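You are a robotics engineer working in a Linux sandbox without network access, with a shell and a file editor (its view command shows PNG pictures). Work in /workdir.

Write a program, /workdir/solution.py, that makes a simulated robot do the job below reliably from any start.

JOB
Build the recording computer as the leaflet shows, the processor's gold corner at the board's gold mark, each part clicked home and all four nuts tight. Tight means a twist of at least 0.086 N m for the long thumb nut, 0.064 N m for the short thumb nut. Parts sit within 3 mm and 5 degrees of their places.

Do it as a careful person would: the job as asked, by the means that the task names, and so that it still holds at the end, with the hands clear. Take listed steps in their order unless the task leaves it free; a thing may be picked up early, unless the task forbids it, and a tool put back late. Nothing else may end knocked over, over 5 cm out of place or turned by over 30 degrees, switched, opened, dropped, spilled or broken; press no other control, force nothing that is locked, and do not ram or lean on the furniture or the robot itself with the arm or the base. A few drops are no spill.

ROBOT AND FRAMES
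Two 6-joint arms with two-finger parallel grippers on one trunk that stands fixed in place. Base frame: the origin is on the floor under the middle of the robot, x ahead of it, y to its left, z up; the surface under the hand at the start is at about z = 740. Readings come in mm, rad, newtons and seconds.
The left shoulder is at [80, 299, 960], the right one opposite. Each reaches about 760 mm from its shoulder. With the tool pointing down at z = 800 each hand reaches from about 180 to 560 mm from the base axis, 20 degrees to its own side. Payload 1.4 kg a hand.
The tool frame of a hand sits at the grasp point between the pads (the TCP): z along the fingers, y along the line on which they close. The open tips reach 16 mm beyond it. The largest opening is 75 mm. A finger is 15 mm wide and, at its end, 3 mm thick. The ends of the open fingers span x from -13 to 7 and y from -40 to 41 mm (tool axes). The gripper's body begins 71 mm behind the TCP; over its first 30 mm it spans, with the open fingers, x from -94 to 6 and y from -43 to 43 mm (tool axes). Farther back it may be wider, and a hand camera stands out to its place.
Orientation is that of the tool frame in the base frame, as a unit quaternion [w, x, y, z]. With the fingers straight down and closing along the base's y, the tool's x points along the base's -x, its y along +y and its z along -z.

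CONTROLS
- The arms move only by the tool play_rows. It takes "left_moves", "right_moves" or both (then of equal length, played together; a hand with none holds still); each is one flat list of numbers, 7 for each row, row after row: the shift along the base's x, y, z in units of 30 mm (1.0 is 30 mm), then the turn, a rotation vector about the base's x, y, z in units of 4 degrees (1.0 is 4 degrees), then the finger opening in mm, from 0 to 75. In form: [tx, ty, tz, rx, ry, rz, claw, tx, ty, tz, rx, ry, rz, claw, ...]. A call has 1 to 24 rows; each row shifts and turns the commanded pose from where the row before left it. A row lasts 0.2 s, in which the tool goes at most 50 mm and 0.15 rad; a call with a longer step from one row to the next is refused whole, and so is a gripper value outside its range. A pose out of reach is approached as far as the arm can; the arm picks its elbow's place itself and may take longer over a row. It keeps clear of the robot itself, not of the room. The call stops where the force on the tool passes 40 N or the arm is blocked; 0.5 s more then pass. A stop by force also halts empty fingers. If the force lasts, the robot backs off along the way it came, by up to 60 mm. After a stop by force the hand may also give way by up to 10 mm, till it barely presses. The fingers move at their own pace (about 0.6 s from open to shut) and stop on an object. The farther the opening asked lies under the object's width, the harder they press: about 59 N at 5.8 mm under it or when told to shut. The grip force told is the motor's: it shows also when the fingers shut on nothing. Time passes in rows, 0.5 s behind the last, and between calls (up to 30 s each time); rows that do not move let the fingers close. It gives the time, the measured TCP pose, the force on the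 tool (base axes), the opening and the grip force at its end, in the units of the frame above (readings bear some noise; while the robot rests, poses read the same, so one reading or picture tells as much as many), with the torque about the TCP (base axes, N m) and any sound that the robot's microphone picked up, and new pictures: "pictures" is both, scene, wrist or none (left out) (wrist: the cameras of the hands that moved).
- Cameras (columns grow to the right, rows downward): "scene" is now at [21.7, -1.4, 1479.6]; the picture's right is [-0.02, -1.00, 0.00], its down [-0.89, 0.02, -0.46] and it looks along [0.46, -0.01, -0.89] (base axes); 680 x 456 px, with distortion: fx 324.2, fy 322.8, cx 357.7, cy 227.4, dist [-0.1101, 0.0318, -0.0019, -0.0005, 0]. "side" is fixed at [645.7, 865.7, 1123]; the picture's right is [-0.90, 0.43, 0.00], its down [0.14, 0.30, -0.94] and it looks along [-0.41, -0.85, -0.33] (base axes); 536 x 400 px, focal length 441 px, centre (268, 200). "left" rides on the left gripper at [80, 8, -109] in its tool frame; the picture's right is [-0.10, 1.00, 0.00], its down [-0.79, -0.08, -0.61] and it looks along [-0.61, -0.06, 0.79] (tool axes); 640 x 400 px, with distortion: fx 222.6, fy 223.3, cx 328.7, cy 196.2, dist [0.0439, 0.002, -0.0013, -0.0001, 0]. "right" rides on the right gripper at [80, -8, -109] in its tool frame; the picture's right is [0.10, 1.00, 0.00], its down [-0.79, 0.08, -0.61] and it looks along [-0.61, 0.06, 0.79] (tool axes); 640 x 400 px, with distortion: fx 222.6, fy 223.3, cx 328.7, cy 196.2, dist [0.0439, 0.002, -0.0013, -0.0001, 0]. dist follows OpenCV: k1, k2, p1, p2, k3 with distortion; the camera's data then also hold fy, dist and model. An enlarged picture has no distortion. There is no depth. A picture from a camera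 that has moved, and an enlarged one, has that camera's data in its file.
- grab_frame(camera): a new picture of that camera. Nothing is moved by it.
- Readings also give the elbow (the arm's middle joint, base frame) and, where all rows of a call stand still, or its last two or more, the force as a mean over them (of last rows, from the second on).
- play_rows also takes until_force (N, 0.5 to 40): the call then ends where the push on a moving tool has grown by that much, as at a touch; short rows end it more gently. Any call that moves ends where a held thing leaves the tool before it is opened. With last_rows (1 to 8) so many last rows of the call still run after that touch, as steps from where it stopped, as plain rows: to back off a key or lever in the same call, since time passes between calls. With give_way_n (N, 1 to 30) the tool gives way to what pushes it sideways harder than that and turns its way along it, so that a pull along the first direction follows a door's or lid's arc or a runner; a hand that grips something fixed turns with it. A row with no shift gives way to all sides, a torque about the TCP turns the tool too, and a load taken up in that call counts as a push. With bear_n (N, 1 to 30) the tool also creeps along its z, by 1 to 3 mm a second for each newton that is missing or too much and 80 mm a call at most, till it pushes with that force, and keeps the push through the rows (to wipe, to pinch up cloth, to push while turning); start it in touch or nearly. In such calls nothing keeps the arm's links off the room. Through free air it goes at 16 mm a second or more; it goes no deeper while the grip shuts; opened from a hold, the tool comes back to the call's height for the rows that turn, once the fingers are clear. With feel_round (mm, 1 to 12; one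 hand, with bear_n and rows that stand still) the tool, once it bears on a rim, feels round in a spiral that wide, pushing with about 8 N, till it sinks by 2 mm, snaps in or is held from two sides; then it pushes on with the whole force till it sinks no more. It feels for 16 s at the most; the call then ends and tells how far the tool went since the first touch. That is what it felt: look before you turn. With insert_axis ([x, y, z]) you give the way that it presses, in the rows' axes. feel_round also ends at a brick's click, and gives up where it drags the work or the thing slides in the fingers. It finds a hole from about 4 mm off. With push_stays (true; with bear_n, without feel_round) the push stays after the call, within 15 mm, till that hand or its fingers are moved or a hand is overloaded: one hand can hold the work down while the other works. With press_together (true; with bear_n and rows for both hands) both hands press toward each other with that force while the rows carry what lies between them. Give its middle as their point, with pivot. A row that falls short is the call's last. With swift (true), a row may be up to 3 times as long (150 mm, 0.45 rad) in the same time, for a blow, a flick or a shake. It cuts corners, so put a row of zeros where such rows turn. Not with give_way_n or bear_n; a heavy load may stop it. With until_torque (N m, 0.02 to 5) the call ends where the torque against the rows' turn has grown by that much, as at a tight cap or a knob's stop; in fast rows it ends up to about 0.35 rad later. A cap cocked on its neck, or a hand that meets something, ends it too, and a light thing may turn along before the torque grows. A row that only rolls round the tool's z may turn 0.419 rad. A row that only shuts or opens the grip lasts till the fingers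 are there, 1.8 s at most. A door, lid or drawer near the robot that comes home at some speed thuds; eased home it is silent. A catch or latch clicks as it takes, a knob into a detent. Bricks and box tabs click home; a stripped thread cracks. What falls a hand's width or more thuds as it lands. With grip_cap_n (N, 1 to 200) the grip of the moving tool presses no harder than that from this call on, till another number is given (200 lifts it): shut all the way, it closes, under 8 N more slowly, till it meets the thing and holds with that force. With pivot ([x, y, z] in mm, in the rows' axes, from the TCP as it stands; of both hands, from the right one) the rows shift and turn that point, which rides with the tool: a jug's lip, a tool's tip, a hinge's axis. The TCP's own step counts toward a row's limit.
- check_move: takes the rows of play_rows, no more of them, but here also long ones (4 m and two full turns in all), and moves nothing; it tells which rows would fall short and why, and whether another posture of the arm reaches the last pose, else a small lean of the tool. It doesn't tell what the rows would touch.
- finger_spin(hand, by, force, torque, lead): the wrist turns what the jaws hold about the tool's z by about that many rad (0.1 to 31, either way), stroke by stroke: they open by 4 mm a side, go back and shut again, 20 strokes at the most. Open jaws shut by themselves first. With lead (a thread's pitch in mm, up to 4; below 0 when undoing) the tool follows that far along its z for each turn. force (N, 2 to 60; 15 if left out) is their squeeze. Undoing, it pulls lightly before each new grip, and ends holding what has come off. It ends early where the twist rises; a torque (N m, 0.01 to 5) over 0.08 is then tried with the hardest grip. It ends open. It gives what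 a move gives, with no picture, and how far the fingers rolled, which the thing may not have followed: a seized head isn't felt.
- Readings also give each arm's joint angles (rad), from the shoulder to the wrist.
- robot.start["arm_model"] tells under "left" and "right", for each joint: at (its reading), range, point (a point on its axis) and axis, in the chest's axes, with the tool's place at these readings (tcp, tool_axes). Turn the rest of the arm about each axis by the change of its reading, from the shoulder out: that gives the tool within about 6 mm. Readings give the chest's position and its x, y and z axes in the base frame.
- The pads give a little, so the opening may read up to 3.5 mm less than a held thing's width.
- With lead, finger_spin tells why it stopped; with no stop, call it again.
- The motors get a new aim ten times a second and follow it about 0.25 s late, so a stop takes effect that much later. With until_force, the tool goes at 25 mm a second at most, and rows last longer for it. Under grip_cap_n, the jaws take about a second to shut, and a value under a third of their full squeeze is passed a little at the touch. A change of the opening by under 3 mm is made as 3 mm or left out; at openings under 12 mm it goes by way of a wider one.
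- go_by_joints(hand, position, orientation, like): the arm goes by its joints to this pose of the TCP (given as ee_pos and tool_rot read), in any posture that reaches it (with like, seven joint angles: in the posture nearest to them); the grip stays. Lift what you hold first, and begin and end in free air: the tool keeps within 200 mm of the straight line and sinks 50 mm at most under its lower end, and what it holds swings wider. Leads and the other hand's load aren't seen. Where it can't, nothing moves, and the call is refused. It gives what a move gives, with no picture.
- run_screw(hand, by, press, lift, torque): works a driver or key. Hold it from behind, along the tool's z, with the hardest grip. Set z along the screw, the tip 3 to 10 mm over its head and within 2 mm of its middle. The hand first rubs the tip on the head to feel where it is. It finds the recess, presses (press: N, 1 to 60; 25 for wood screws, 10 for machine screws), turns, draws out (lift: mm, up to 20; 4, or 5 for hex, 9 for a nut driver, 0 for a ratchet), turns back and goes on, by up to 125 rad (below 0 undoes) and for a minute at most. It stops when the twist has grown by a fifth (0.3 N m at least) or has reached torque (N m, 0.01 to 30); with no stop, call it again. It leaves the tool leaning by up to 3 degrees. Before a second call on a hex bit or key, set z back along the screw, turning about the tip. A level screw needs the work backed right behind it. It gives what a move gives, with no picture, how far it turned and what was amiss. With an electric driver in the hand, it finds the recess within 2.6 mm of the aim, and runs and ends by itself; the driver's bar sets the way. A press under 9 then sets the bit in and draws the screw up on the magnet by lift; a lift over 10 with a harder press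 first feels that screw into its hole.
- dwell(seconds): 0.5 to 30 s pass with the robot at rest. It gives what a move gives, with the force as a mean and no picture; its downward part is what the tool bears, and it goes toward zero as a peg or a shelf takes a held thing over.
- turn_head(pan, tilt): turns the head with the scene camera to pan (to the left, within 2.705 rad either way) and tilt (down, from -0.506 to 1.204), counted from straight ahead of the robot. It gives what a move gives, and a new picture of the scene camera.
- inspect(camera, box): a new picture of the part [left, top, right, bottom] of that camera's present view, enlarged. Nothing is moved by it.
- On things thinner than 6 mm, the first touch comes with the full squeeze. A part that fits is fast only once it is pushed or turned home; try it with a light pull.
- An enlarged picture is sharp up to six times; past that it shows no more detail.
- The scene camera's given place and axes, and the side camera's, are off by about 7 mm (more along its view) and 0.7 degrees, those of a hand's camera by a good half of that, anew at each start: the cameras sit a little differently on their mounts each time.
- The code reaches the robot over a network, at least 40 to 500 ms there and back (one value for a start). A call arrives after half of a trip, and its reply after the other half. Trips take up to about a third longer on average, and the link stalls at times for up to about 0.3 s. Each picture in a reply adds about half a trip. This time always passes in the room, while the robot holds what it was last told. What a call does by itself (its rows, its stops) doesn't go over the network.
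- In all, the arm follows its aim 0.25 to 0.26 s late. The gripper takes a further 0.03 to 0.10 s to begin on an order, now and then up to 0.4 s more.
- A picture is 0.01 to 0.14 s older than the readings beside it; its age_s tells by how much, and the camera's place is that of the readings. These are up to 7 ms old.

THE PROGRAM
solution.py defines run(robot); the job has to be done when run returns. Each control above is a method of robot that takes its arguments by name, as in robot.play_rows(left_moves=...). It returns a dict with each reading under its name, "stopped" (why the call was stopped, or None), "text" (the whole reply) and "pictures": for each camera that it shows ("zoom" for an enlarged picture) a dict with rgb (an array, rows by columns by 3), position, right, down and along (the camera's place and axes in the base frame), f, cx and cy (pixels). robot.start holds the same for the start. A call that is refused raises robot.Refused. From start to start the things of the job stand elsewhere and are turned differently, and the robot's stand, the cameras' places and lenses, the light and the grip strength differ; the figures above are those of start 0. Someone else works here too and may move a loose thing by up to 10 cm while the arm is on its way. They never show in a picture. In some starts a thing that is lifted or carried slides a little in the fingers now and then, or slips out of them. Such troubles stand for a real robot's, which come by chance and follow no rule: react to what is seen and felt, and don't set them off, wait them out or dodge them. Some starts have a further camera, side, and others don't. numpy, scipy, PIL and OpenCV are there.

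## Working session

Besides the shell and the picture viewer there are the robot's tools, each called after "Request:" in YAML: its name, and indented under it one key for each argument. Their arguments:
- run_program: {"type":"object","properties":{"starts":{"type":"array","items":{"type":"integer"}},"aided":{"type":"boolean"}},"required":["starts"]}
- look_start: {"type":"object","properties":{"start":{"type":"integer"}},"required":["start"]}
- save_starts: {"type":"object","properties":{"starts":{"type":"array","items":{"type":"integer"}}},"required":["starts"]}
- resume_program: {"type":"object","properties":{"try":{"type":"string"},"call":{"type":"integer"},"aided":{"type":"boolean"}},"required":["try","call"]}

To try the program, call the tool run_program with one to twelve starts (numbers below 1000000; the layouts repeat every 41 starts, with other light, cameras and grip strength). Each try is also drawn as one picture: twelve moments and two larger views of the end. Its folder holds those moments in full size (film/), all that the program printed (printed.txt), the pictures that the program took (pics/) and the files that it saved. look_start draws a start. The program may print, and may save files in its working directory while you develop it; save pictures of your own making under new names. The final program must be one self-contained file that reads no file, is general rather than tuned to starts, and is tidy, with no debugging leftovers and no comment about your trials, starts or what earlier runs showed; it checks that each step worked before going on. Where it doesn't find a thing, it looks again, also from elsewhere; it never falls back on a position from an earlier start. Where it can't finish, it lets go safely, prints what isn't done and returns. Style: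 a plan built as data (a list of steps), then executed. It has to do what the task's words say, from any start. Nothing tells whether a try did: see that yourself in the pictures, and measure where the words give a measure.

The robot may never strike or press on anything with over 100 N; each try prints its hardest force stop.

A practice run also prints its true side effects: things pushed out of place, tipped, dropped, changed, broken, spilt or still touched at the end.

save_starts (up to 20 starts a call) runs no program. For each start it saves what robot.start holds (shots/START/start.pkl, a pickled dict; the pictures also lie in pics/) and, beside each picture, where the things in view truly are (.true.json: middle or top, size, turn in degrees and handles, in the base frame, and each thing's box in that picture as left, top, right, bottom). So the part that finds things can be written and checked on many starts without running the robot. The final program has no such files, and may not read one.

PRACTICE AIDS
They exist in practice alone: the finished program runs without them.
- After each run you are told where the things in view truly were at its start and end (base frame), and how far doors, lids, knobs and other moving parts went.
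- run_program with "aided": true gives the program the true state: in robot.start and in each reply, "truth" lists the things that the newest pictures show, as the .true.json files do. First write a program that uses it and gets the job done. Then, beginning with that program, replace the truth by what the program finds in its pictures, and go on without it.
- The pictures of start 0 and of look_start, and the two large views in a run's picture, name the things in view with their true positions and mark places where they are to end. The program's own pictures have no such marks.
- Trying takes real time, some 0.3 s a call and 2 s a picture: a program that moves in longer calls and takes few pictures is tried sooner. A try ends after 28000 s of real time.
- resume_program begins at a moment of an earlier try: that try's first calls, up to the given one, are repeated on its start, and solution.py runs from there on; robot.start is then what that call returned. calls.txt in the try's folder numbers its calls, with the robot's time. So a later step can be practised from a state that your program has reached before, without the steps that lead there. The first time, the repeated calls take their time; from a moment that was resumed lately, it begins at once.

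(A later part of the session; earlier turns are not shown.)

```bash
cd /workdir && cat src/e_arm.py src/f_bench.py
```

```text
from d_finding import *


# ---------------------------------------------------------------- kinematics

UPPER_ARM, FOREARM, ELBOW_BEND, WRIST = 264.0, 252.24, 0.2402, 74.0
WRIST_TO_TOOL = np.array([44.0, 0.0, 166.3])
LOWEST = np.array([-2.583, -1.535, 0.035, -1.535, 0.035, -2.059])
HIGHEST = np.array([3.019, 2.059, 3.054, 1.535, 3.106, 2.059])
GIVE = rad([0.14, 0.14, 0.27, 3.7, 3.7, 3.7])       # how far a joint yields to 1 N m
PLAY = rad(0.12)                                    # half the backlash of a joint
TRAIL = np.r_[rad([3] * 3), [20] * 3]               # the most that a command is corrected
HAND_CORNERS = np.array([(x, y, z) for x, half, z in ((0, 40, 14), (0, 44, -30), (8, 44, -70), (-50, 44, -50), (-96, 44, -70),
                                                      (100, 26, -120)) for y in (-half, 0, half)])


def joint_places(side, q):
    """Shoulder, elbow and the two wrist points."""
    angles = np.array([q[1], q[1] + q[2] - ELBOW_BEND, q[1] + q[2] + q[3]])
    lengths = np.array([UPPER_ARM, FOREARM, WRIST])
    out, up = (np.r_[0, np.cumsum(lengths * part(angles))] for part in (np.sin, np.cos))
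    return np.c_[60 + (20 + out) * np.cos(q[0]), side * ((20 + out) * np.sin(q[0]) - 300), 960 + up]


def tool_pose(side, q):
    T = turn(Z * side * q[0]) @ turn(Y * (q[1] + q[2] + q[3])) @ turn(X * side * (q[4] - PI / 2)) @ turn(Z * side * q[5])
    return at(T, joint_places(side, q)[3] + T[:3, :3] @ WRIST_TO_TOOL)


def joints_for(side, T):
    """The joint angles for tool poses; the arm is stretched for those out of reach."""
    x, y, z = np.moveaxis(T[..., :3, 3] - T[..., :3, :3] @ WRIST_TO_TOOL - (60, -300 * side, 960), -1, 0)
    yaw = np.arctan2(y, x)
    c, s = np.cos(yaw)[..., None], np.sin(yaw)[..., None]
    ahead, aside = c * T[..., 0, :3] + s * T[..., 1, :3], c * T[..., 1, :3] - s * T[..., 0, :3]
    pitch = np.arctan2(ahead[..., 2], T[..., 2, 2]) % (2 * PI)
    out, up = np.hypot(x, y) - 20 - WRIST * np.sin(pitch), z - WRIST * np.cos(pitch)
    cosine = (out * out + up * up - UPPER_ARM ** 2 - FOREARM ** 2) / (2 * UPPER_ARM * FOREARM)
    bend = np.arccos(np.clip(cosine, -1, 1))
    lift = np.arctan2(out, up) - np.arctan2(FOREARM * np.sin(bend), UPPER_ARM + FOREARM * np.cos(bend))
    return np.stack([side * yaw, lift, bend + ELBOW_BEND, pitch - lift - bend - ELBOW_BEND,
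                     PI / 2 - side * np.arcsin(np.clip(aside[..., 2], -1, 1)), side * np.arctan2(aside[..., 0], aside[..., 1])], -1)


def room_of(q):
    """How far joint angles are from the limits and the singular poses, even if the arm has to stretch a few mm more."""
    half = (q[..., 2] - ELBOW_BEND) / 2
    stretch = half - np.arccos(np.minimum(np.cos(half) + 0.007, 1))
    return np.min([np.minimum(q - LOWEST, HIGHEST - q).min(-1), HIGHEST[3] - q[..., 3] - stretch,
                   1.2 - abs(q[..., 4] - PI / 2), 1.4 * half - 0.105], axis=0)


def fold(side, q, T):
    """The gap (mm) between the hand and its own upper arm."""
    out = np.stack([np.cos(q[..., :1]), side * np.sin(q[..., :1]), 0 * q[..., :1]], -1)
    along = out * np.sin(q[..., 1, None, None]) + Z * np.cos(q[..., 1, None, None])
    points = HAND_CORNERS @ np.swapaxes(T[..., :3, :3], -1, -2) + T[..., None, :3, 3] - (60, -300 * side, 960) - 20 * out
    return norm(points - along * np.clip((points * along).sum(-1, keepdims=True), -60, UPPER_ARM), axis=-1).min(-1) - 45


def gravity(side, q):
    """The torque (N m) of the arm's own weight at each joint."""
    places, T = joint_places(side, q), tool_pose(side, q)
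    centres = np.vstack([(places[:3] + places[1:]) / 2, places[3], apply(T, (-42, 0, -95))])
    weights = 0.00981 * np.array([1.47, 0.98, 0.47, 0.4, 0.9])
    pitch = np.array([-side * np.sin(q[0]), np.cos(q[0]), 0])
    hinges = [pitch, pitch, pitch, side * np.cross(pitch, unit(places[3] - places[2])), side * T[:3, 2]]
    levers = [weights[k:] @ (centres[k:] - places[min(k, 3)]) for k in range(5)]
    return np.r_[0, (np.cross(levers, -Z) * hinges).sum(1)]


class Calibration:
    """A Kalman filter on how the true pose of a tool differs from the pose that is read.

    Its state holds six values each for the arm's base, the joints' offsets, their sag, the tool,
    and a rest in each joint that is forgotten as the arm moves on.
    """
    MEAN = np.r_[np.zeros(12), rad([0.03, 0.03, 0.08, 0.5, 0.7, 0.5]), np.zeros(12)]
    SPREAD = np.r_[rad([1] * 3), [9] * 3, rad([2.5] * 6), rad([0.01, 0.03, 0.06, 0.3, 0.3, 0.1]),
                   rad([0.5] * 3), [1.5] * 3, rad([0.12] * 6)]

    def __init__(self, side, q):
        self.side = side
        self.q = q
        self.heading = np.zeros(6)
        self.state = self.MEAN.copy()
        self.cover = np.diag(self.SPREAD ** 2)

    def slip(self, q, state, torques=0):
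        """True joint angles less those read, while the joints push on something with these torques."""
        offset, sag, _, rest = state[6:].reshape(4, 6)
        load = gravity(self.side, q) - torques
        lean = np.tanh(load / 0.08)
        return offset + sag * load + PLAY * (lean - (1 - abs(lean)) * self.heading) + rest

    def true_pose(self, state=None, q=None):
        """The true pose of the tool when these joint angles are read."""
        state, q = self.state if state is None else state, self.q if q is None else q
        middle = tool_pose(self.side, q + self.slip(q, state))
        return nudged(np.eye(4), state[:6]) @ middle @ nudged(np.eye(4), state[18:24])

    def bare_joints(self, T):
        return joints_for(self.side, inv(nudged(np.eye(4), self.state[:6])) @ T @ inv(nudged(np.eye(4), self.state[18:24])))

    def joints(self, T, torques=0):
        """The joint angles that are read when the tool truly is at T."""
        q = self.bare_joints(T)
        return q - self.slip(q, self.state, torques)

    def room(self, T):
        """The room that the joints have left when the tool truly is at these poses."""
        bare = self.bare_joints(T)
        read = bare - self.state[6:12] - self.state[12:18] * (0, 8, 5.5, 0, 0, 0)
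        wrist = T[..., :3, 3] - T[..., :3, :3] @ WRIST_TO_TOOL
        room = np.array(np.min([room_of(read), room_of(bare), (wrist[..., 0] - 100) / 400], axis=0))
        bent = (room > 0) & (bare[..., 2] > 2.1)
        room[bent] = np.minimum(room[bent], fold(self.side, bare[bent], T[bent]) / 200)
        return room[()]

    def moved(self, q):
        change, self.q = q - self.q, q
        self.heading = np.clip(self.heading + change / PLAY, -1, 1)
        keep = np.r_[np.ones(24), np.full(6, np.exp(-norm(change) / 0.8 - min(5 * norm(change), 0.02)))]
        self.state *= keep
        self.cover = self.cover * np.outer(keep, keep) + np.diag((1 - keep ** 2) * self.SPREAD ** 2)

    def slopes(self, state, mount):
        here = self.true_pose(state) @ mount
        steps = np.diag(1e-3 * self.SPREAD)
        return np.array([step_to(here, self.true_pose(state + step) @ mount) for step in steps]).T / steps.diagonal()

    def doubt(self, mount):
        """How many mm a point of the hand may be from where it is taken to be."""
        J = self.slopes(self.state, mount)[3:]
        return float(np.sqrt(np.trace(J @ self.cover @ J.T)))

    def observe(self, mount, seen, cover):
        """Takes in where a point of the hand was seen; False if that is too unlikely."""
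        state = self.state
        for _ in range(2):
            J = self.slopes(state, mount)
            miss = step_to(self.true_pose(state) @ mount, seen) + J @ (state - self.state)
            total = J @ self.cover @ J.T + cover
            gain = np.linalg.solve(total, J @ self.cover).T
            state = self.state + gain @ miss
        if miss @ np.linalg.solve(total, miss) > 150:
            return False
        self.state, self.cover = state, self.cover - gain @ total @ gain.T
        return True


# ---------------------------------------------------------------- an arm

def between(A, B, mm, angle):
    """Poses on the straight way from A to B, in steps no longer than given."""
    step = step_to(A, B)
    count = max(1, math.ceil(norm(step[3:]) / mm), math.ceil(norm(step[:3]) / angle))
    return [nudged(A, step * k / count) for k in range(1, count + 1)]


class Arm:
    """One arm, moved and read in true poses."""

    def __init__(self, rig, hand):
        self.rig = rig
        self.hand = hand
        self.side = HANDS[hand]
        self.command = self.reading
        self.trail = np.zeros(6)
        self.opening = 75.0
        self.lens = rig.lenses[hand]
        self.mount = inv(self.reading) @ self.lens.pose
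        self.calibration = Calibration(self.side, joints_for(self.side, self.reading))
        self.held = None
        self.hold = None            # the held thing's pose in the tool's frame
        self.grasped = None         # the hold as it was taken, by how many degrees that may be off, and the opening then

    def read(self, name):
        return np.array(self.rig.readings[f"{self.hand}_{name}"], float)

    @property
    def reading(self):
        return at(turn(Rotation.from_quat(np.roll(self.read("tool_rot"), -1)).as_rotvec()), self.read("ee_pos"))

    @property
    def width(self):
        return float(self.read("grip_width"))

    @property
    def pose(self):
        return self.calibration.true_pose()

    @property
    def doubt(self):
        return self.calibration.doubt(self.mount @ shift(z=250))

    def bodies(self, T, opening=None):
        """The hand, the wrist and the forearm with the tool at a pose."""
        opening = max(self.opening, self.width) if opening is None else opening
        q = self.calibration.bare_joints(T)
        _, elbow, wrist, _ = joint_places(self.side, q)
        link = T @ shift(*-WRIST_TO_TOOL) @ turn(Z * -self.side * q[5]) @ turn(X * self.side * (PI / 2 - q[4]))
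        return hand_bodies(T, opening) + [(WRIST_SHAPE, link), (FOREARM_SHAPE, at(swing(Z, elbow - wrist), wrist))]

    def trunk_gap(self, T):
        """The gap between the hand and the trunk as the robot itself reckons it, from its readings."""
        return clearance(hand_bodies(tool_pose(self.side, self.calibration.joints(T)), 75), [(TRUNK, np.eye(4))], 30)

    def update(self):
        self.calibration.moved(joints_for(self.side, self.reading))
        if self.held:
            self.held.pose = self.pose @ self.hold

    def play(self, commands, opening=None, **options):
        """Plays one row for each commanded pose. Gives the last reply."""
        self.opening = self.opening if opening is None else float(np.clip(opening, 0, 75))
        commands = [T for A, B in zip([self.command] + commands, commands) for T in between(A, B, 48, 0.147)]
        for first in range(0, len(commands), 24):
            path = [self.command] + commands[first:first + 24]
            steps = [step_to(A, B) for A, B in zip(path, path[1:])]
            rows = [float(v) for step in steps for v in (*step[3:] / 30, *step[:3] / rad(4), self.opening)]
            reply = self.rig.call("play_rows", **{self.hand + "_moves": rows}, **options)
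            self.command = path[-1]
            if "lies on the row" in reply["text"]:
                path = [T for A, B in zip(path, path[1:]) for T in between(A, B, 0.3, 0.005)]
                self.command = min(path, key=lambda T: sum(apart(T, self.reading)))
            elif reply["stopped"]:
                self.command = self.reading
            PLAYED(self, len(steps), reply)  # dev
            if reply["stopped"]:
                break
        return reply

    def command_for(self, T, force=0):
        """The command under which the tool truly is at a pose while the plug of the held part pushes with a force."""
        torques = 0
        if np.any(force):
            q, plug = self.calibration.bare_joints(T), apply(self.hold, self.held.kind.plug)
            places = np.array([apply(tool_pose(self.side, q + step), plug) for step in 1e-3 * np.eye(7, 6)])
            torques = (places[:6] - places[6]) @ force
        return nudged(tool_pose(self.side, self.calibration.joints(T, torques) + GIVE * torques), self.trail)

    def follow(self, poses, opening=None, **options):
        """Goes through true poses, a row for each."""
        return self.play([self.command_for(T) for T in poses], opening, **options)

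    def go(self, T, pace=12.0, opening=None, **options):
        """Goes straight to a pose at so many mm a row."""
        return self.follow(between(self.pose, T, pace, pace / 250), opening, **options)

    def settle(self, T, mm):
        """Corrects the command until the tool rests within about so many mm of a pose."""
        for count in range(9):
            miss = step_to(self.pose, T)
            if max(norm(miss[3:] * (1, 1, 0.6)), 70 * norm(miss[:3])) < mm + 0.05 * count:
                break
            self.trail = np.clip(self.trail + np.clip(0.6 * miss, -TRAIL / 5, TRAIL / 5), -TRAIL, TRAIL)
            if self.follow([T])["stopped"] or norm(self.read("force")) > 22:
                self.trail = np.zeros(6)
                break

    def grip(self, opening, force=200):
        return self.play([self.command], opening, grip_cap_n=force)

    def has_hold(self):
        """Whether the held thing is still between the pads."""
        return abs(self.width - self.grasped[2]) < max(1.5, 0.1 * self.grasped[2]) and self.width > 0.2 * self.grasped[2]

    def picture(self, box, tool=None):
        """An enlarged picture by the hand's camera, with the tool at its own pose unless one is given."""
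        shot, tool = self.rig.inspect(self.hand, box), self.pose if tool is None else tool
        return Picture(shot["rgb"], shot["f"], (shot["cx"], shot["cy"]), tool @ self.mount, finger_bodies(tool, self.width))

    def close_up(self, points, tool=None):
        tool = self.pose if tool is None else tool
        return self.picture(self.lens.box(apply(inv(tool @ self.mount), points), 4), tool)

    def find_mount(self):
        """Finds the camera's place on the hand from the outline of the fingers."""
        views = []
        for opening in (40, 75):
            self.grip(opening)
            picture = self.picture(self.lens.box(apply(inv(self.mount), [(0, -52, 0), (0, 52, 0)]), 0))
            picture.pose, picture.screens = self.mount, []
            views.append((finger_outline(self.width), picture))
        tries = []
        for x, y in itertools.product((-8, -4, 0, 4, 8), (-6, -2, 2, 6)):
            T, total = shift(x, y), 0.0
            for reaches, (shape, picture) in zip(((3, 1.5), (1.5,), (1.5,)), views + views[:1]):
                T, share, _ = fit(shape, T, [picture], [], spread(0.4, 5), reaches, np.eye(4))
                total += share
            tries.append((total, T))
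        total, T = max(tries, key=lambda entry: entry[0])
        prior, guess = spread(0.25, 5), np.eye(4)
        for shape, picture in views:
            T, share, prior = fit(shape, T, [picture], [], prior, (0.8, 0.5), guess)
            guess = T
        self.mount = inv(T) @ self.mount
< truncated lines 299-340 >
...litlines() if line.startswith("heard"))
        return reply

    def call(self, control, **arguments):
        reply = self.ask(control, **arguments)
        self.readings.update({key: value for key, value in reply.items() if key != "pictures"})
        for arm in self.arms:
            arm.update()
        return reply

    def inspect(self, camera, box):
        return self.ask("inspect", camera=camera, box=box)["pictures"]["zoom"]
from e_arm import *

HEAD = {"pan": 0.03, "tilt": 1.08}
WIDE_VIEWS = [80, 0, 560, 300], [0, 0, 640, 400]
SEEN = 0.45         # the share of its edges that has to be found for a thing to count as seen


# ---------------------------------------------------------------- what is known of the table

class Bench:
    """The things on the table and the looks by which they are kept track of. The head's camera sets the world's axes."""

    def __init__(self, rig, kinds):
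        self.rig = rig
        self.kinds = kinds
        self.things = []
        self.lost = []              # things that have fallen or have gone from their places
        self.ghosts = []            # bodies that a close look showed not to be there
        self.head = self.frame = self.rim = self.earlier = self.table_chart = self.board_chart = None

    def bodies(self, *but):
        return [thing.body for thing in self.things if thing not in but]

    def missing(self):
        return list((Counter(self.kinds) - Counter(thing.kind for thing in self.things)).elements())

    def on_table(self, points, margin):
        """Which points lie among the things that stood on the table, and so surely over it."""
        return (points[:, :2] @ self.rim[:, :2].T + self.rim[:, 2]).max(1) < -margin

    def move_frame(self, pose):
        self.frame.pose = self.board_chart.frame = flat(*pose[:2, 3], yaw_of(pose))
        for thing in self.things:
            if thing.seat is not None:
                thing.pose = self.frame.pose @ thing.seat

    def holder(self):
        return next((arm for arm in self.rig.arms if arm.held), None)

    def head_view(self, points):
        """An enlarged picture of these points by the head's camera."""
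        shot = self.rig.inspect("scene", self.rig.lenses["scene"].box(apply(inv(self.head), points), 2))
        screens = [body for arm in self.rig.arms for body in arm.bodies(arm.pose, arm.width)] + [(TRUNK, np.eye(4))]
        return Picture(shot["rgb"], shot["f"], (shot["cx"], shot["cy"]), self.head, screens)

    def follow_frame(self):
        """Makes sure that the frame lies where it did, or follows it if it has slid."""
        frame = self.frame
        pose, share, _ = fit(FRAME.shape, frame.pose, [self.head_view(frame.surround(0))], self.bodies(frame),
                             spread((0.01, 0.01, 2), (5, 5, 0.02)), (6, 3, 1.5, 1))
        LOG("  frame %.2f" % share, ST(frame.pose, pose))
        if share < 0.6 * SEEN:
            raise Astray("the frame has moved")
        if np.dot(apart(pose, frame.pose), (1, 2.5)) > 0.7:
            self.move_frame(pose)

    def panorama(self):
        """The whole table at the head camera's sharpest."""
        lens = self.rig.lenses["scene"]
        grid = np.array(list(itertools.product(np.arange(150, 781, 30), np.arange(-660, 721, 30), (TABLE, TABLE + 60))))
        pixels = lens.pixels(apply(inv(self.head), grid))
        pixels = pixels[((pixels > 0) & (pixels < lens.size)).all(1)]
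        width, height = (math.ceil(v / 6) for v in lens.size)
        tiles = []
        for top in range(int(pixels[:, 1].min()), int(pixels[:, 1].max()) - 8, height - 6):
            columns = pixels[(pixels[:, 1] >= top) & (pixels[:, 1] < top + height), 0]
            count = math.ceil((np.ptp(columns) - 8) / (width - 8))
            for left in np.linspace(columns.min(), columns.max() - width, count).astype(int).tolist():
                shot = self.rig.inspect("scene", [left, top, left + width, top + height])
                tiles.append(Picture(shot["rgb"], shot["f"], (shot["cx"], shot["cy"]), self.head))
        whole = mosaic(tiles)
        whole.screens = [(TRUNK, np.eye(4))]
        return whole

    def first_view(self):
        """Turns the head to the table, finds the frame and levels the world's axes by it."""
        self.head = camera_pose(self.rig.call("turn_head", **HEAD)["pictures"]["scene"])
        self.rig.call("dwell", seconds=2)
        picture = self.panorama()
        found = Finder(picture, []).find(FRAME)
        if not found:
            raise Trouble("the frame is not to be seen")
        self.frame = Thing(FRAME, flat(*found.pose[:2, 3], yaw_of(found.pose)), Rest(-Z, 8.6, 0.1, 0.2))
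        self.head = picture.pose = self.frame.pose @ inv(found.pose) @ self.head
        self.board_chart = Chart([picture], self.frame.pose, pm(122), pm(122), BOARD_TOP, 0.5, 16)
        return picture

    def later_view(self):
        """Looks again, and finds the frame again."""
        picture = self.panorama()
        found = Finder(picture, []).near(FRAME, self.frame.middle, 200, [self.frame.rest])
        if found and found.score > 0.35:
            self.move_frame(found.pose)
        return picture

    def survey(self):
        """Finds all loose things with the head's camera, anew where they are not as they were, and charts the table."""
        picture = self.later_view() if self.frame else self.first_view()
        DUMP("survey", picture, self.things, self.lost, self.ghosts, self.frame, self.kinds, self.earlier and self.earlier.rgb)  # dev
        held = [arm.held for arm in self.rig.arms]
        former = [thing for thing in self.things[1:] if thing.seat is None and thing not in held]
        self.things = [self.frame] + [thing for thing in self.things[1:] if thing not in former]
        finder = Finder(picture, self.bodies(), self.ghosts)
        x = max(self.frame.pose[0, 3] + 280, 640)
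        foot = finder.find(LEAFLET_FOOT, [np.array([x, 0, TABLE])], 220, 0.3)
        self.things += [Thing(LEAFLET, foot.pose if foot else flat(x - 40, 0, 0), LEAFLET.rests[0]), finder.brink()]
        parts = [thing for thing in former if thing.kind in self.kinds]
        kept = [thing for thing in parts if hidden(picture.screens, picture.eye, thing.surround(0)).mean() > 0.4
                or finder.confirms(thing, parts)]
        self.lost += [thing for thing in parts if thing not in kept]
        self.things += kept
        if self.earlier:
            racks = [thing.body for thing in former if thing.kind.shape in FLOORS]
            self.find_strays(StrayFinder(picture, self.bodies() + racks, self.ghosts, self.earlier))
        self.earlier = self.earlier or finder.view
        finder.bodies = self.bodies()
        self.things += finder.parts(self.missing())
        self.things += finder.furniture(self.frame, [thing for thing in self.things if thing.seat is None and thing not in held], former)
        self.lost = [thing for thing in self.lost if thing.kind in self.missing()]
        if self.rim is None:
            feet = [thing.middle for thing in self.things if thing.kind is not BRINK]
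            self.rim = ConvexHull(np.vstack(feet + [apply(self.frame.pose, FRAME.shape.corners[0] * 0.9)])[:, :2]).equations
        self.table_chart = Chart([picture], np.eye(4), (130, 860), (-700, 760), TABLE, 1.0, 36)
        self.table_chart.forget(picture, self.bodies() + picture.screens)
        LOG("survey", [(t.kind.name, round(t.score, 2)) for t in self.things if 0 < t.score < 0.6], "missing", [k.name for k in self.missing()])
        SHOT(picture.cut(np.array([[160, -560, 740], [160, 600, 740], [760, 620, 740], [760, -550, 740]]), 1.0), self.bodies(), "survey")

    def find_strays(self, finder, reach=np.inf):
        """Looks for the missing parts, each round the place where it was lost."""
        for kind in self.missing():
            lost = next((thing for thing in self.lost[::-1] if thing.kind is kind), None)
            found = lost and finder.stray(kind, lost.spot, reach)
            if found:
                self.things.append(found)
                self.lost.remove(lost)

    def strike_off(self, thing):
        self.things.remove(thing)
        self.lost.append(thing)

    def look(self, arm):
        """A picture by a hand's camera; it also tells the arm where it truly is."""
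        pictures, doubt = functools.cache(lambda k: arm.picture(WIDE_VIEWS[k])), arm.doubt
        for reach, k in itertools.product(sorted({float(np.clip(3 * doubt, 5, 40)), 40.0}), (0, 1)):
            picture = pictures(k)
            picture.pose = arm.pose @ arm.mount
            count, cover = locate(picture, [self.table_chart, self.board_chart], self.bodies(), reach, 4, 15)
            before = arm.pose  # dev
            placed = count >= (25 if reach > 12 else 10) and arm.calibration.observe(
                arm.mount, picture.pose, 2 * cover + np.linalg.inv(spread(0.04, 0.15)))
            LOG("  look", arm.hand, round(doubt, 1), round(reach), "full" * k, count, placed, ST(before, arm.pose))
            if placed:
                break
        arm.update()
        picture = pictures(0)
        picture.pose, picture.screens = arm.pose @ arm.mount, finger_bodies(arm.pose, arm.width)
        return picture

    def sight(self, arm, thing, mm, others=()):
        """Fits a resting thing, known to about so many mm, to a close-up and other pictures; True if it is there."""
        picture = arm.close_up(thing.surround(2 * mm + 4))
        rests = [rest for rest in thing.kind.rests if thing.kind.folds == 0 and (rest.down == thing.rest.down).all()]
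        tries, blur = [], np.linalg.inv(spread(0.1 * arm.doubt, 0.6 * arm.doubt))
        for rest in rests if thing.rest in rests else [thing.rest]:
            way = thing.middle - thing.eye
            other = Thing(thing.kind, shift(*way * (rest.height - thing.rest.height) / way[2]) @ thing.pose, rest)
            prior = np.linalg.inv(np.linalg.inv(other.slack(np.degrees(mm / thing.kind.shape.ball()[1]), mm)) + blur)
            guess = other.settled() if rest.mm < 2 else other.pose
            pose, share = recognise([picture, *others], thing.kind.shape, guess, self.bodies(thing), prior)
            tries.append((share - 0.04 * apart(guess, pose)[0] / mm, share, pose, rest))
        _, share, pose, rest = max(tries, key=lambda entry: entry[0])
        LOG("  sight", thing.kind.name, [(round(t[0], 2), round(t[1], 2)) for t in tries], rest.height, ST(thing.pose, pose))
        for one in (picture, *others): SHOT(one, [(thing.kind.shape, pose)], "sight")  # dev
        if share > SEEN:
            thing.pose, thing.rest, thing.eye = pose, rest, picture.eye
        return share > SEEN

    def sight_held(self, arm, giver, guess, mm):
        """The pose of the thing in the giver's hand, as the other arm sees it."""
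        thing = giver.held
        picture = arm.close_up(thing.surround(2 * mm + 4, guess))
        picture.screens += hand_bodies(guess @ inv(giver.hold), giver.width)
        pose, share = recognise([picture], thing.kind.shape, guess, [], spread_in(arm.pose @ shift(z=30), guess, 0.4 * mm, mm))
        LOG("  sight held %.2f" % share, ST(guess, pose))
        SHOT(picture, [(thing.kind.shape, pose)], "air")
        if share < SEEN:
            raise Trouble(f"the {thing.kind.name} is not to be made out in the other hand")
        return pose

    def seek(self, picture, thing):
        """Looks for a thing round its last place; it is struck off if it is not found."""
        finder = Finder(picture, self.bodies(thing))
        found = finder.find(thing.kind, [finder.behind(thing.middle)], 45, 0.55)
        if not found or thing.rest.rare:
            found = best_of([found, StrayFinder(picture, self.bodies(thing), ()).stray(thing.kind, thing.middle, 70)], 0.48)
        DUMP("seek", picture, self.things, thing)  # dev
        LOG("  seek", thing.kind.name, found and (round(found.score, 2), ST(thing.pose, found.pose)))
        SHOT(picture, [(found or thing).body], "seek")
        if found:
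            self.things[self.things.index(thing)] = found
        else:
            self.ghosts.append(thing.body)
            self.strike_off(thing)
        return found

    def check_hold(self, arm, pictures):
        """Fits the held thing to pictures, as it was taken or as it may have slipped."""
        thing, tool = arm.held, arm.pose
        shape, others = thing.kind.shape, self.bodies(thing)
        taken, doubt, width = arm.grasped
        guess = tool @ taken

        def slack(degrees, mm):
            return spread_in(tool @ shift(z=10), guess, (0.4, degrees, 0.4), (mm, 0.25, mm))

        pose, share, _ = fit(shape, thing.pose, pictures, others, slack(doubt, 0.7 + doubt / 2), (2, 1.2, 0.7), guess)
        slipped, better = recognise(pictures, shape, guess, others, slack(4, 3))
        if better < 1.2 * SEEN:
            slipped, better = max((slipped, better), recognise(pictures, shape, guess, others, slack(12, 7)), key=lambda entry: entry[1])
        pads = inv(pose) @ tool @ shift(z=10)
        margin = min(0.03 + np.dot(apart(pose @ pads, slipped @ pads), (0.018, 0.006)), 0.15)
        LOG("  hold %.2f %.2f" % (share, better), ST(taken, inv(tool) @ pose), ST(taken, inv(tool) @ slipped), "SLIP" if better > share + margin else "")
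        if better > share + margin:
            pose, share, arm.grasped = slipped, better, (inv(tool) @ slipped, 1.0, width)
        arm.hold = inv(tool) @ pose
        arm.update()
        for picture in pictures: SHOT(picture, [thing.body, self.frame.body], "hold")  # dev
        if share < 0.7 * SEEN:
            raise Trouble(f"the {thing.kind.name} is not to be made out in the hand")

    def views(self, arm, points):
        """Close-ups of a spot on the frame by the hand and the head, and the frame's pose as that hand sees it."""
        wide, close, head = self.look(arm), arm.close_up(points), self.head_view(points)
        pose, share, _ = fit(FRAME.shape, self.frame.pose, [wide, close], self.bodies(self.frame),
                             spread((0.1, 0.1, 0.5), (1, 1, 0.3)), (2, 1, 0.6))
        LOG("  views %.2f" % share, ST(self.frame.pose, pose))
        if share < 0.6 * SEEN:
            raise Astray("the frame has moved")
        head.pose = pose @ inv(self.frame.pose) @ self.head
        return [close, head], pose

    def measure(self, arm, thing, seat, degrees, mm):
        """The pose, relative to its seat, of a part that has been let go on the frame; None if it is not there."""
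        pictures, frame = self.views(arm, thing.surround(10))
        guess = frame @ inv(self.frame.pose) @ thing.pose
        pose, share = recognise(pictures, thing.kind.shape, guess, self.bodies(thing), spread(degrees, mm))
        LOG("  measure %.2f" % share, ST(frame @ seat, pose))
        for picture in pictures: SHOT(picture, [(thing.kind.shape, pose)], "measure")  # dev
        return inv(frame @ seat) @ pose if share > 0.8 * SEEN else None
```

```bash
cd /workdir && cat src/g_planning.py src/i_job.py
```

```text
from f_bench import *

HOVER = 30.0        # mm between a grasp and the pose from which it is approached
ROOMY = 30.0        # mm that a travelling hand keeps from all things
SURROUNDINGS = [(TABLE_TOP, np.eye(4)), (TRUNK, np.eye(4))]
MEETING_PLACES = np.array([axes(*R.T, place) for place in ((360, 0, 960), (430, 0, 940))
                           for R in Rotation.random(1500, random_state=0).as_matrix()])


# ---------------------------------------------------------------- planning who takes a part how

def opening_for(grasp, gap=4.0):
    return min(75.0, grasp.width + 2 * gap)


def free_spots(bench, thing):
    """Places with room for a thing, well within what surely is table."""
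    grid = np.array(list(itertools.product(np.arange(220, 600, 20), np.arange(-460, 461, 20), [TABLE + 8])))
    free = np.min([(apply(inv(T), grid) @ planes[:, :3].T + planes[:, 3]).max(1)
                   for shape, T in bench.bodies(thing) for planes, _, _ in shape.solids], 0)
    good = bench.on_table(grid, 10)
    good &= free > min(thing.kind.shape.ball()[1] + 18, 0.8 * free[good].max())
    chosen = set()
    for aim in ((330, -330), (330, 330), (260, 0), (300, -150), (300, 150), (420, -250), (420, 250), (430, -400)):
        fault = norm(grid[good, :2] - aim, axis=1) - 2 * np.minimum(free[good], 90)
        chosen |= {tuple(grid[good][fault.argmin(), :2])} if good.any() else set()
    return sorted(chosen)


def viewpoint(bench, point, *but):
    """An arm and a pose from which its camera sees a point, or the things there, from close by; None if there is none."""
    options = [(arm, downward(yaw, tilt, point) @ shift(50, 0, -back), tilt + back / 400) for arm in bench.rig.arms
               for yaw in rad(np.arange(0, 360, 30)) for tilt in (0, 0.35, 0.7) for back in (125, 175)]
    options = [(fault - 3 * min(arm.calibration.room(T), 0.3), arm, T) for arm, T, fault in options if arm.calibration.room(T) > 0.08]
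    obstacles, screens = bench.bodies() + SURROUNDINGS, SURROUNDINGS[1:] + (bench.bodies(*but) if but else [])
    return next(((arm, T) for _, arm, T in sorted(options, key=lambda option: option[0])
                 if clearance(arm.bodies(T, 75), obstacles, 25) > 20
                 and not hidden(screens, (T @ arm.mount)[:3, 3], np.array([point if but else point - 25 * X]))[0]), None)


@dataclass(eq=False)
class Stance:
    """An arm with a grasp on a part that is in some place."""
    arm: Arm
    grasp: Grasp
    place: np.ndarray           # the part's pose
    likeness: np.ndarray        # the turn of the part in which the grasp is meant
    cost: float = 0.0
    in_air: bool = False

    @property
    def tool(self):
        return self.place @ self.likeness @ self.grasp.pose

    @property
    def way(self):
        """The direction from which the tool comes and in which it goes."""
        return -self.tool[:3, 2] if self.in_air else Z

    def away(self, mm):
        return shift(*mm * self.way)

    def lift(self, kind):
        return min(lift_for(self.tool, (kind.shape, self.place), self.way), HOVER if self.in_air else 3 * HOVER)


class Planner:
    """Finds stances that bring a part to its seat: take, put, and in between set down and take again, or hand over."""

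    def __init__(self, bench, thing, seat, rise, spoiled=(), least=1.0):
        self.bench = bench
        self.thing = thing
        self.kind = thing.kind
        self.rise = rise
        self.spoiled = spoiled
        self.least = least          # the gap (mm) that the fingers have to keep
        self.obstacles = SURROUNDINGS + [other.body for other in bench.things if other is not thing and not (
            other.kind is PIN_BOARD and clearance([thing.body], [other.body], 0) < -4)]
        self.holds = list(itertools.product(bench.rig.arms, self.kind.grasps))
        self.places = {"start": thing.pose[None], "seat": seat[None], "air": MEETING_PLACES, "table": self.spots()}
        self.costs = functools.cache(self.costs)
        self.checked = functools.cache(self.checked)
        self.tipped = functools.cache(self.tipped)
        self.link = functools.cache(self.link)

    def spots(self):
        """Poses in which the part may be set down."""
        rests = [rest for rest in self.kind.rests if rest.height == 0 and self.kind not in (MEMORY, DRIVE)
                 and (self.kind.folds == 0 or rest.down[2] < -0.99 or self.kind in (GRAPHICS, SOUND) and not rest.rare)]
        poses = [shift(*spot) @ self.kind.resting(rest, yaw) for spot in free_spots(self.bench, self.thing) for rest in rests
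                 for yaw in rad(np.arange(0, 360 / ((self.kind.folds or 360) if abs(rest.down[2]) > 0.99 else 1), 30))]
        others = self.obstacles[len(SURROUNDINGS):]
        return np.array([T for T in poses if clearance([(self.kind.shape, T)], others, 12) > 10]).reshape(-1, 4, 4)

    def costs(self, hold, where):
        """What a hold costs in each place and likeness, going by reach and tilt alone."""
        arm, grasp = hold
        tools = self.places[where][:, None] @ (self.kind.likenesses[:1 if where == "air" else None] @ grasp.pose)
        room = arm.calibration.room(tools)
        if where == "air":
            room = np.minimum(room, arm.calibration.room(tools @ shift(z=-1.5 * HOVER)))
            cost = 3 * np.maximum(0.5 - room, 0) + np.maximum(tools[..., 2, 2], 0)
        else:
            room = np.minimum(room, arm.calibration.room(shift(z=HOVER + self.rise * (where == "seat")) @ tools) + 0.02)
            tilt = np.arccos(np.clip(-tools[..., 2, 2], -1, 1))
            cost = 5 * np.maximum(0.2 - room, 0) + (0.7 if where != "seat" else 2.0 if self.kind.folds else 5.0) * tilt ** 2
            cost += 3 * abs(tools[..., 2, 1]) * (self.kind.folds == 0)
            low = (tools[..., 2, :3] @ np.vstack(PALM.corners).T).min(-1) + tools[..., 2, 3]
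            room = np.where((tilt > 1.6) | (low < TABLE + 6), 0, room)
        return np.where(room > 0.04, cost, np.inf)

    def tightness(self, stance, rise=0.0, grace=0.0):
        """What the tight spots of a stance cost; infinite if the hand would keep less than the least gap."""
        gap, least, top = np.inf, self.least - grace, max(HOVER + rise, stance.lift(self.kind) + 0.4 * HOVER)
        trunk = stance.arm.trunk_gap(stance.tool)
        if trunk < 7 - 3 * grace or stance.arm.calibration.room(stance.away(top) @ stance.tool) < 0.01 - grace / 50:
            return np.inf
        for mm in (0, 0.5 * HOVER, top):
            bodies = stance.arm.bodies(stance.away(mm) @ stance.tool, opening_for(stance.grasp, 3))
            gap = min(gap, clearance(bodies[:2], self.obstacles, 5) + (0.8 if mm == 0 else 0))
            gap = min(gap, (clearance(bodies[2:], self.obstacles, 10) - 1.5) / 1.7) if gap >= least else gap
            if gap < least or stance.in_air and clearance(bodies + [(self.kind.shape, stance.place)], self.obstacles, 30) < 30:
                return np.inf
        return 1.5 / max(gap, 1) - 0.3 + 2 * max(1 - gap, 0) + (2 if rise else 0.5) * (1 - trunk / 30)

    def opening(self, stance):
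        """The opening that leaves the fingers about as much room inside as outside."""
        gaps = {gap: clearance(finger_bodies(stance.tool, opening_for(stance.grasp, gap)), self.obstacles, 6) for gap in (7, 5.5, 4)}
        return opening_for(stance.grasp, next(gap for gap in gaps if gaps[gap] > min(gap - 2, gaps[4] - 0.3)))

    def blindness(self, stance):
        """What it costs that other things hide the part from the hand's camera."""
        wire = self.kind.shape.wire
        points = apply(stance.place, wire[np.linspace(0, len(wire) - 1, 60).astype(int)])
        points = points[points[:, 2] >= np.median(points[:, 2]) - 1]
        eye = (stance.away(0.7 * HOVER) @ stance.tool @ stance.arm.mount)[:3, 3]
        return 12 * max(hidden(self.obstacles[1:], eye, points).mean() - 0.3, 0) ** 2 / 0.49

    def checked(self, hold, where, place, likeness):
        """The stance with all its costs, or None if it would touch something."""
        stance = Stance(*hold, self.places[where][place], self.kind.likenesses[likeness], in_air=where == "air")
        stance.cost = self.costs(hold, where)[place, likeness] + self.tightness(stance, self.rise * (where == "seat"))
        stance.cost += self.blindness(stance) if where in ("start", "table") and stance.cost < np.inf else 0
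        stance.cost += sum(3.0 for arm, T in self.spoiled if arm is stance.arm and max(apart(T, stance.tool)) < 12)
        return stance if stance.cost < np.inf else None

    def ends(self, where, holds):
        """The best stance of each hold at the start or the seat, cheapest first."""
        best = []
        for hold in holds:
            costs, stances = self.costs(hold, where)[0], []
            for likeness in np.argsort(costs)[:np.isfinite(costs).sum()]:
                if all(stance.cost > costs[likeness] + 0.1 for stance in stances):
                    stances += filter(None, [self.checked(hold, where, 0, likeness)])
            best += sorted(stances, key=lambda stance: stance.cost)[:1]
        return sorted(best, key=lambda stance: stance.cost + stance.grasp.cost)

    def set_down(self, giver, taker):
        """Stances in which one hold sets the part down and another takes it."""
        costs = [self.costs(hold, "table") for hold in (giver, taker)]
        total = costs[0].min(1, initial=np.inf) + costs[1].min(1, initial=np.inf)
        for place in np.argsort(total)[:min(8, np.isfinite(total).sum())]:
            pair = [next(filter(None, (self.checked(hold, "table", place, likeness)
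                                       for likeness in np.argsort(cost[place])[:4] if cost[place, likeness] < np.inf)), None)
                    for hold, cost in zip((giver, taker), costs)]
            if all(pair):
                return 2.0 + pair[0].cost + pair[1].cost, pair

    def tipped(self, hold):
        """A short nut may be let go tipped a little, and falls into its rest; so a hold may pass for these."""
        arm, grasp = hold
        turns = [about((0, 0, 12), turn(Y * rad(angle))) for angle in (-15, 15) if self.kind is SHORT_NUT]
        return [(arm, Grasp(grasp.pose @ T, grasp.width, grasp.cost)) for T in turns]

    def hand_over(self, giver, taker):
        """Stances in which one hand passes the part to the other."""
        options = []
        for likeness in self.kind.likenesses[::1 if self.kind.folds else 3]:
            hold = taker[0], Grasp(likeness @ taker[1].pose, taker[1].width, 0)
            hands = [hand_bodies(grasp.pose, opening_for(grasp, 6)) for _, grasp in (giver, hold)]
            gap = clearance([hands[0][2]], hands[1], 32) / 4
            gap = min(gap, clearance([hands[1][2]], hands[0][:2], 32) / 4) if gap > 3 else gap
            gap = min(gap, clearance(hands[0][:2], hands[1][:2], 8)) if gap > 3 else gap
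            if gap > 3:
                total = (self.costs(giver, "air") + self.costs(hold, "air"))[:, 0]
                for place in np.argsort(total)[:min(3, np.isfinite(total).sum())]:
                    pair = [self.checked(one, "air", place, 0) for one in (giver, hold)]
                    if all(pair) and clearance(*(s.arm.bodies(s.tool, 20)[2:] for s in pair), 20) > 12:
                        pair[1] = Stance(*taker, pair[1].place, likeness, pair[1].cost, True)
                        options.append((2.5 + 8 / gap + pair[0].cost + pair[1].cost, pair))
                        break
        return min(options, key=lambda option: option[0], default=None)

    def link(self, giver, taker):
        """The cheapest way, and its cost, for the part to pass from one hold to another."""
        options = [self.set_down(giver, taker)]
        options += [] if options[0] else [self.set_down(hold, taker) for hold in self.tipped(giver)]
        options += [self.hand_over(giver, taker)] if giver[0] is not taker[0] and self.kind is not SHORT_NUT else []
        return min(filter(None, options), key=lambda option: option[0], default=None)

    def route(self, holder=None):
        """The cost and the stances, in pairs for taking the part and for putting it; no stances if there is no way."""
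        if holder:
            hold = holder, Grasp(inv(holder.hold), holder.grasped[2] + 1, 0)
            firsts, lasts = [Stance(*hold, self.thing.pose, np.eye(4))], self.ends("seat", self.holds + [hold])
        else:
            firsts, lasts = self.ends("start", self.holds), self.ends("seat", self.holds)
        pairs = [(a.cost + a.grasp.cost + b.cost + 2 * b.grasp.cost, a, b) for a in firsts for b in lasts]
        pairs.sort(key=lambda entry: entry[0])
        cost, best = min(((cost, [a, b]) for cost, a, b in pairs if (a.arm, a.grasp) == (b.arm, b.grasp)),
                         key=lambda entry: entry[0], default=(np.inf, None))
        for count, (ends, a, b) in enumerate(pairs):
            if ends + 2.5 > cost or count > (300 if best else 1500):
                break
            link = self.link((a.arm, a.grasp), (b.arm, b.grasp))
            if link and ends + link[0] < cost:
                cost, best = ends + link[0], [a, *link[1], b]
        order = np.random.default_rng(0).random(len(self.holds)) + [grasp.cost for _, grasp in self.holds]
        for (ends, a, b), k in itertools.product(pairs[:1] + pairs[1:60:12], np.argsort(order)):
            if ends + 7 > cost:
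                break
            one = self.link((a.arm, a.grasp), self.holds[k])
            two = one and ends + one[0] + 3 < cost and self.link(self.holds[k], (b.arm, b.grasp))
            if two and ends + one[0] + two[0] < cost:
                cost, best = ends + one[0] + two[0], [a, *one[1], *two[1], b]
        return cost, best

    def stroke(self):
        """The stance from which a seated nut is best turned clockwise, and through what angle; None if there is none."""
        def longest(good):
            runs = [next(n for n in range(15) if n == 14 or not good((first - n) % 24)) for first in range(24)]
            return max(runs), int(np.argmax(runs))

        def roomy(hold):
            return hold[0].calibration.room(self.places["seat"] @ self.kind.likenesses @ hold[1].pose) > 0.1

        def worth(hold, run):
            return run - 3 * self.costs(hold, "seat")[0].min() - 10 * hold[1].cost - 5 * any(
                arm is hold[0] for arm, _ in self.spoiled)

        free = {hold: roomy(hold) & np.isfinite(self.costs(hold, "seat")[0]) for hold in self.holds}
        bounds = {hold: longest(lambda k: free[hold][k])[0] for hold in self.holds}
        best = -np.inf, None
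        for hold in sorted((hold for hold in bounds if bounds[hold] > 2), key=lambda hold: -worth(hold, bounds[hold])):
            if worth(hold, bounds[hold]) > best[0]:
                run, first = longest(lambda k: free[hold][k] and self.checked(hold, "seat", 0, k))
                if run > 2 and worth(hold, run) > best[0]:
                    best = worth(hold, run), (self.checked(hold, "seat", 0, first), rad(15) * (run - 1))
        return best[1]


# ---------------------------------------------------------------- planning the way of an arm

def find_way(arm, target, obstacles):
    """Joint angles along a way to the target that keeps more clear of all things the farther it is from its ends."""
    calibration, rng = arm.calibration, np.random.default_rng(0)
    first, last = calibration.q, calibration.joints(target)

    @functools.cache
    def place_and_gap(*q):
        T = calibration.true_pose(q=np.array(q))
        movers = arm.bodies(T) + ([(arm.held.kind.shape, T @ arm.hold)] if arm.held else [])
        gap = min(clearance(movers, obstacles + SURROUNDINGS[1:], ROOMY), 0.4 * clearance(movers, SURROUNDINGS[:1], ROOMY / 0.4))
        return T[:3, 3], min(gap, 3 * fold(arm.side, np.array(q), T))

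    def clear(q, roomy, rate):
        place, gap = place_and_gap(*q)
        ends = [place_and_gap(*end) for end in (first, last)]
        return gap >= min(roomy, *(min(0.7 * room, room) - 0.5 + rate * norm((place - end) * (1, 1, 0.15)) for end, room in ends))

    def stretch(a, b):
        count = max(1, math.ceil((abs(b - a) @ (450, 450, 350, 250, 200, 120)) / 45))
        return [a + (b - a) * k / count for k in range(1, count + 1)]

    def slowed(way):
        """The way with more steps where it is narrow."""
        counts = [1 + int(min(place_and_gap(*a)[1], place_and_gap(*b)[1]) < 16) for a, b in zip(way, way[1:])]
        return [a + (b - a) * (k + 1) / count for a, b, count in zip(way, way[1:], counts) for k in range(count)]

    backed = [T for end in (arm.pose, target) for mm in (40, 90, 150) for T in (shift(z=mm) @ end, end @ shift(z=-mm))]
    backed = [calibration.joints(T) for T in backed if calibration.room(T) > 0.02]
    for width, *need in ((0, ROOMY, 0.2), (0.2, ROOMY, 0.2), (0, 20, 0.1), (0.35, 20, 0.1), (0.2, 12, 0.05), (0.5, 12, 0.05), (0.3, 8, 0)):
        candidates = backed + [first + (last - first) * rng.random() + width * (rng.normal(size=6) - (0, 1, 0, 0, 0, 0))
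                               for _ in range(30 if width else 0)]
        nodes = [first, last] + [q for q in candidates if room_of(q) > 0.02 and tool_pose(arm.side, q)[0, 3] > 150 and clear(q, *need)]
        lengths = norm((np.array(nodes)[:, None] - nodes) * (3, 3, 2, 1, 1, 0.5), axis=2) + 0.2
        for _ in range(100):
            total, after = dijkstra(lengths, indices=1, return_predecessors=True)
            if np.isinf(total[0]):
                break
            chain = [0]
            while chain[-1] != 1:
                chain.append(after[chain[-1]])
            legs = list(zip(chain, chain[1:]))
            blocked = next(((a, b) for a, b in legs if not all(clear(q, *need) for q in stretch(nodes[a], nodes[b])[:-1])), None)
            if not blocked:
                return slowed([first] + [q for a, b in legs for q in stretch(nodes[a], nodes[b])])
            lengths[blocked] = lengths[blocked[::-1]] = np.inf
    raise Trouble(f"there is no clear way for the {arm.hand} arm")
from h_skills import *


# ---------------------------------------------------------------- the plan

@dataclass(eq=False)
class Step:
    name: str
    skill: callable
    kind: Kind
    seat: np.ndarray            # the part's final pose in the frame
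    rise: float                 # mm over its seat at which it first meets something
    clicks: bool = False
    thread: float = 0.0         # mm by which it is screwed down


PLAN = [
    Step("seat the processor", Worker.fit, PROCESSOR, shift(0, 50, 30.9), 3.5),
    Step("seat the heat sink", Worker.fit, HEAT_SINK, shift(0, 50, 36.6), 17),
    *(Step(f"screw on long nut {n}", Worker.tighten, LONG_NUT, shift(x, y, 43.6), 13.7, thread=4.5)
      for n, (x, y) in enumerate(STUDS, 1)),
    Step("click in the fan", Worker.fit, FAN, shift(0, 50, 73), 5, True),
    *(Step(f"click in memory stick {n}", Worker.fit, MEMORY, shift(x, y, 26.5), 6, True)
      for n, (x, y) in enumerate(MEMORY_SLOTS, 1)),
    Step("click in the chip cooler", Worker.fit, CHIP_COOLER, shift(82, -82, 26.4), 5, True),
    Step("click in the graphics card", Worker.fit, GRAPHICS, shift(*POSTS[0], 29.9), 10, True),
    Step("click in the sound card", Worker.fit, SOUND, shift(*POSTS[1], 29.9), 10, True),
    *(Step(f"screw on short nut {n}", Worker.tighten, SHORT_NUT, shift(x, y, 92.8), 9.2, thread=4.2)
      for n, (x, y) in enumerate(POSTS, 1)),
    *(Step(f"click in drive {n}", Worker.fit, DRIVE, shift(x, y, 13) @ turn(Z * PI), 20, True)
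      for n, (x, y) in enumerate(BAYS, 1)),
]
TRIES = 8
TRIES = 4  # dev


def next_step(worker, left):
    """The next step; of like parts, the one that goes in farthest away, so that the others are not in its way."""
    return max((step for step in left if step.kind is left[0].kind), key=lambda step: (worker.bench.frame.pose @ step.seat)[0, 3])


def carry_out(worker, step):
    """Does a step, and tries it again in another way when it goes wrong."""
    worker.spoiled, last = [], None
    for _ in range(TRIES):
        if OVERTIME(worker.rig): raise Trouble("out of time")  # dev
        try:
            if last:
                worker.recover(last)
            return step.skill(worker, step)
        except Trouble as trouble:
            LOG("TROUBLE", type(trouble).__name__, trouble)
            last = trouble
    raise last


def withdraw(worker):
    """Puts down what is held and takes the hands clear."""
    for arm in sorted(worker.rig.arms, key=lambda arm: not arm.held):
        try:
            if arm.held:
                worker.lay_aside(arm)
            worker.park(arm)
        except Trouble as trouble:
            print(f"The {arm.hand} arm stays where it is: {trouble}.")


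def run(robot):
    # final: worker, left = Worker(robot, [step.kind for step in PLAN]), list(PLAN)
    worker, left = RESUME(robot, lambda spy: Worker(spy, [step.kind for step in PLAN]), PLAN)  # dev
    try:
        if len(left) == len(PLAN) and not worker.bench.frame:  # dev
            worker.prepare()  # dev
        # final: worker.prepare()
        while left:
            if OVERTIME(worker.rig): raise Trouble("out of time")  # dev
            step = next_step(worker, left)
            MARK((worker, [PLAN.index(step) for step in left]), step.name)
            try:  # dev
                carry_out(worker, step)  # dev
            except Trouble as trouble:  # dev
                print("FAILED", step.name, trouble)  # dev
                LOG("FAILED", step.name)
                withdraw(worker)  # dev
            # final: carry_out(worker, step)
            left.remove(step)
    except Trouble as trouble:
        print(f"Given up: {trouble}. Not done: {', '.join(step.name for step in left)}.")
    withdraw(worker)
    if not left:
        print("The computer is built.")
```

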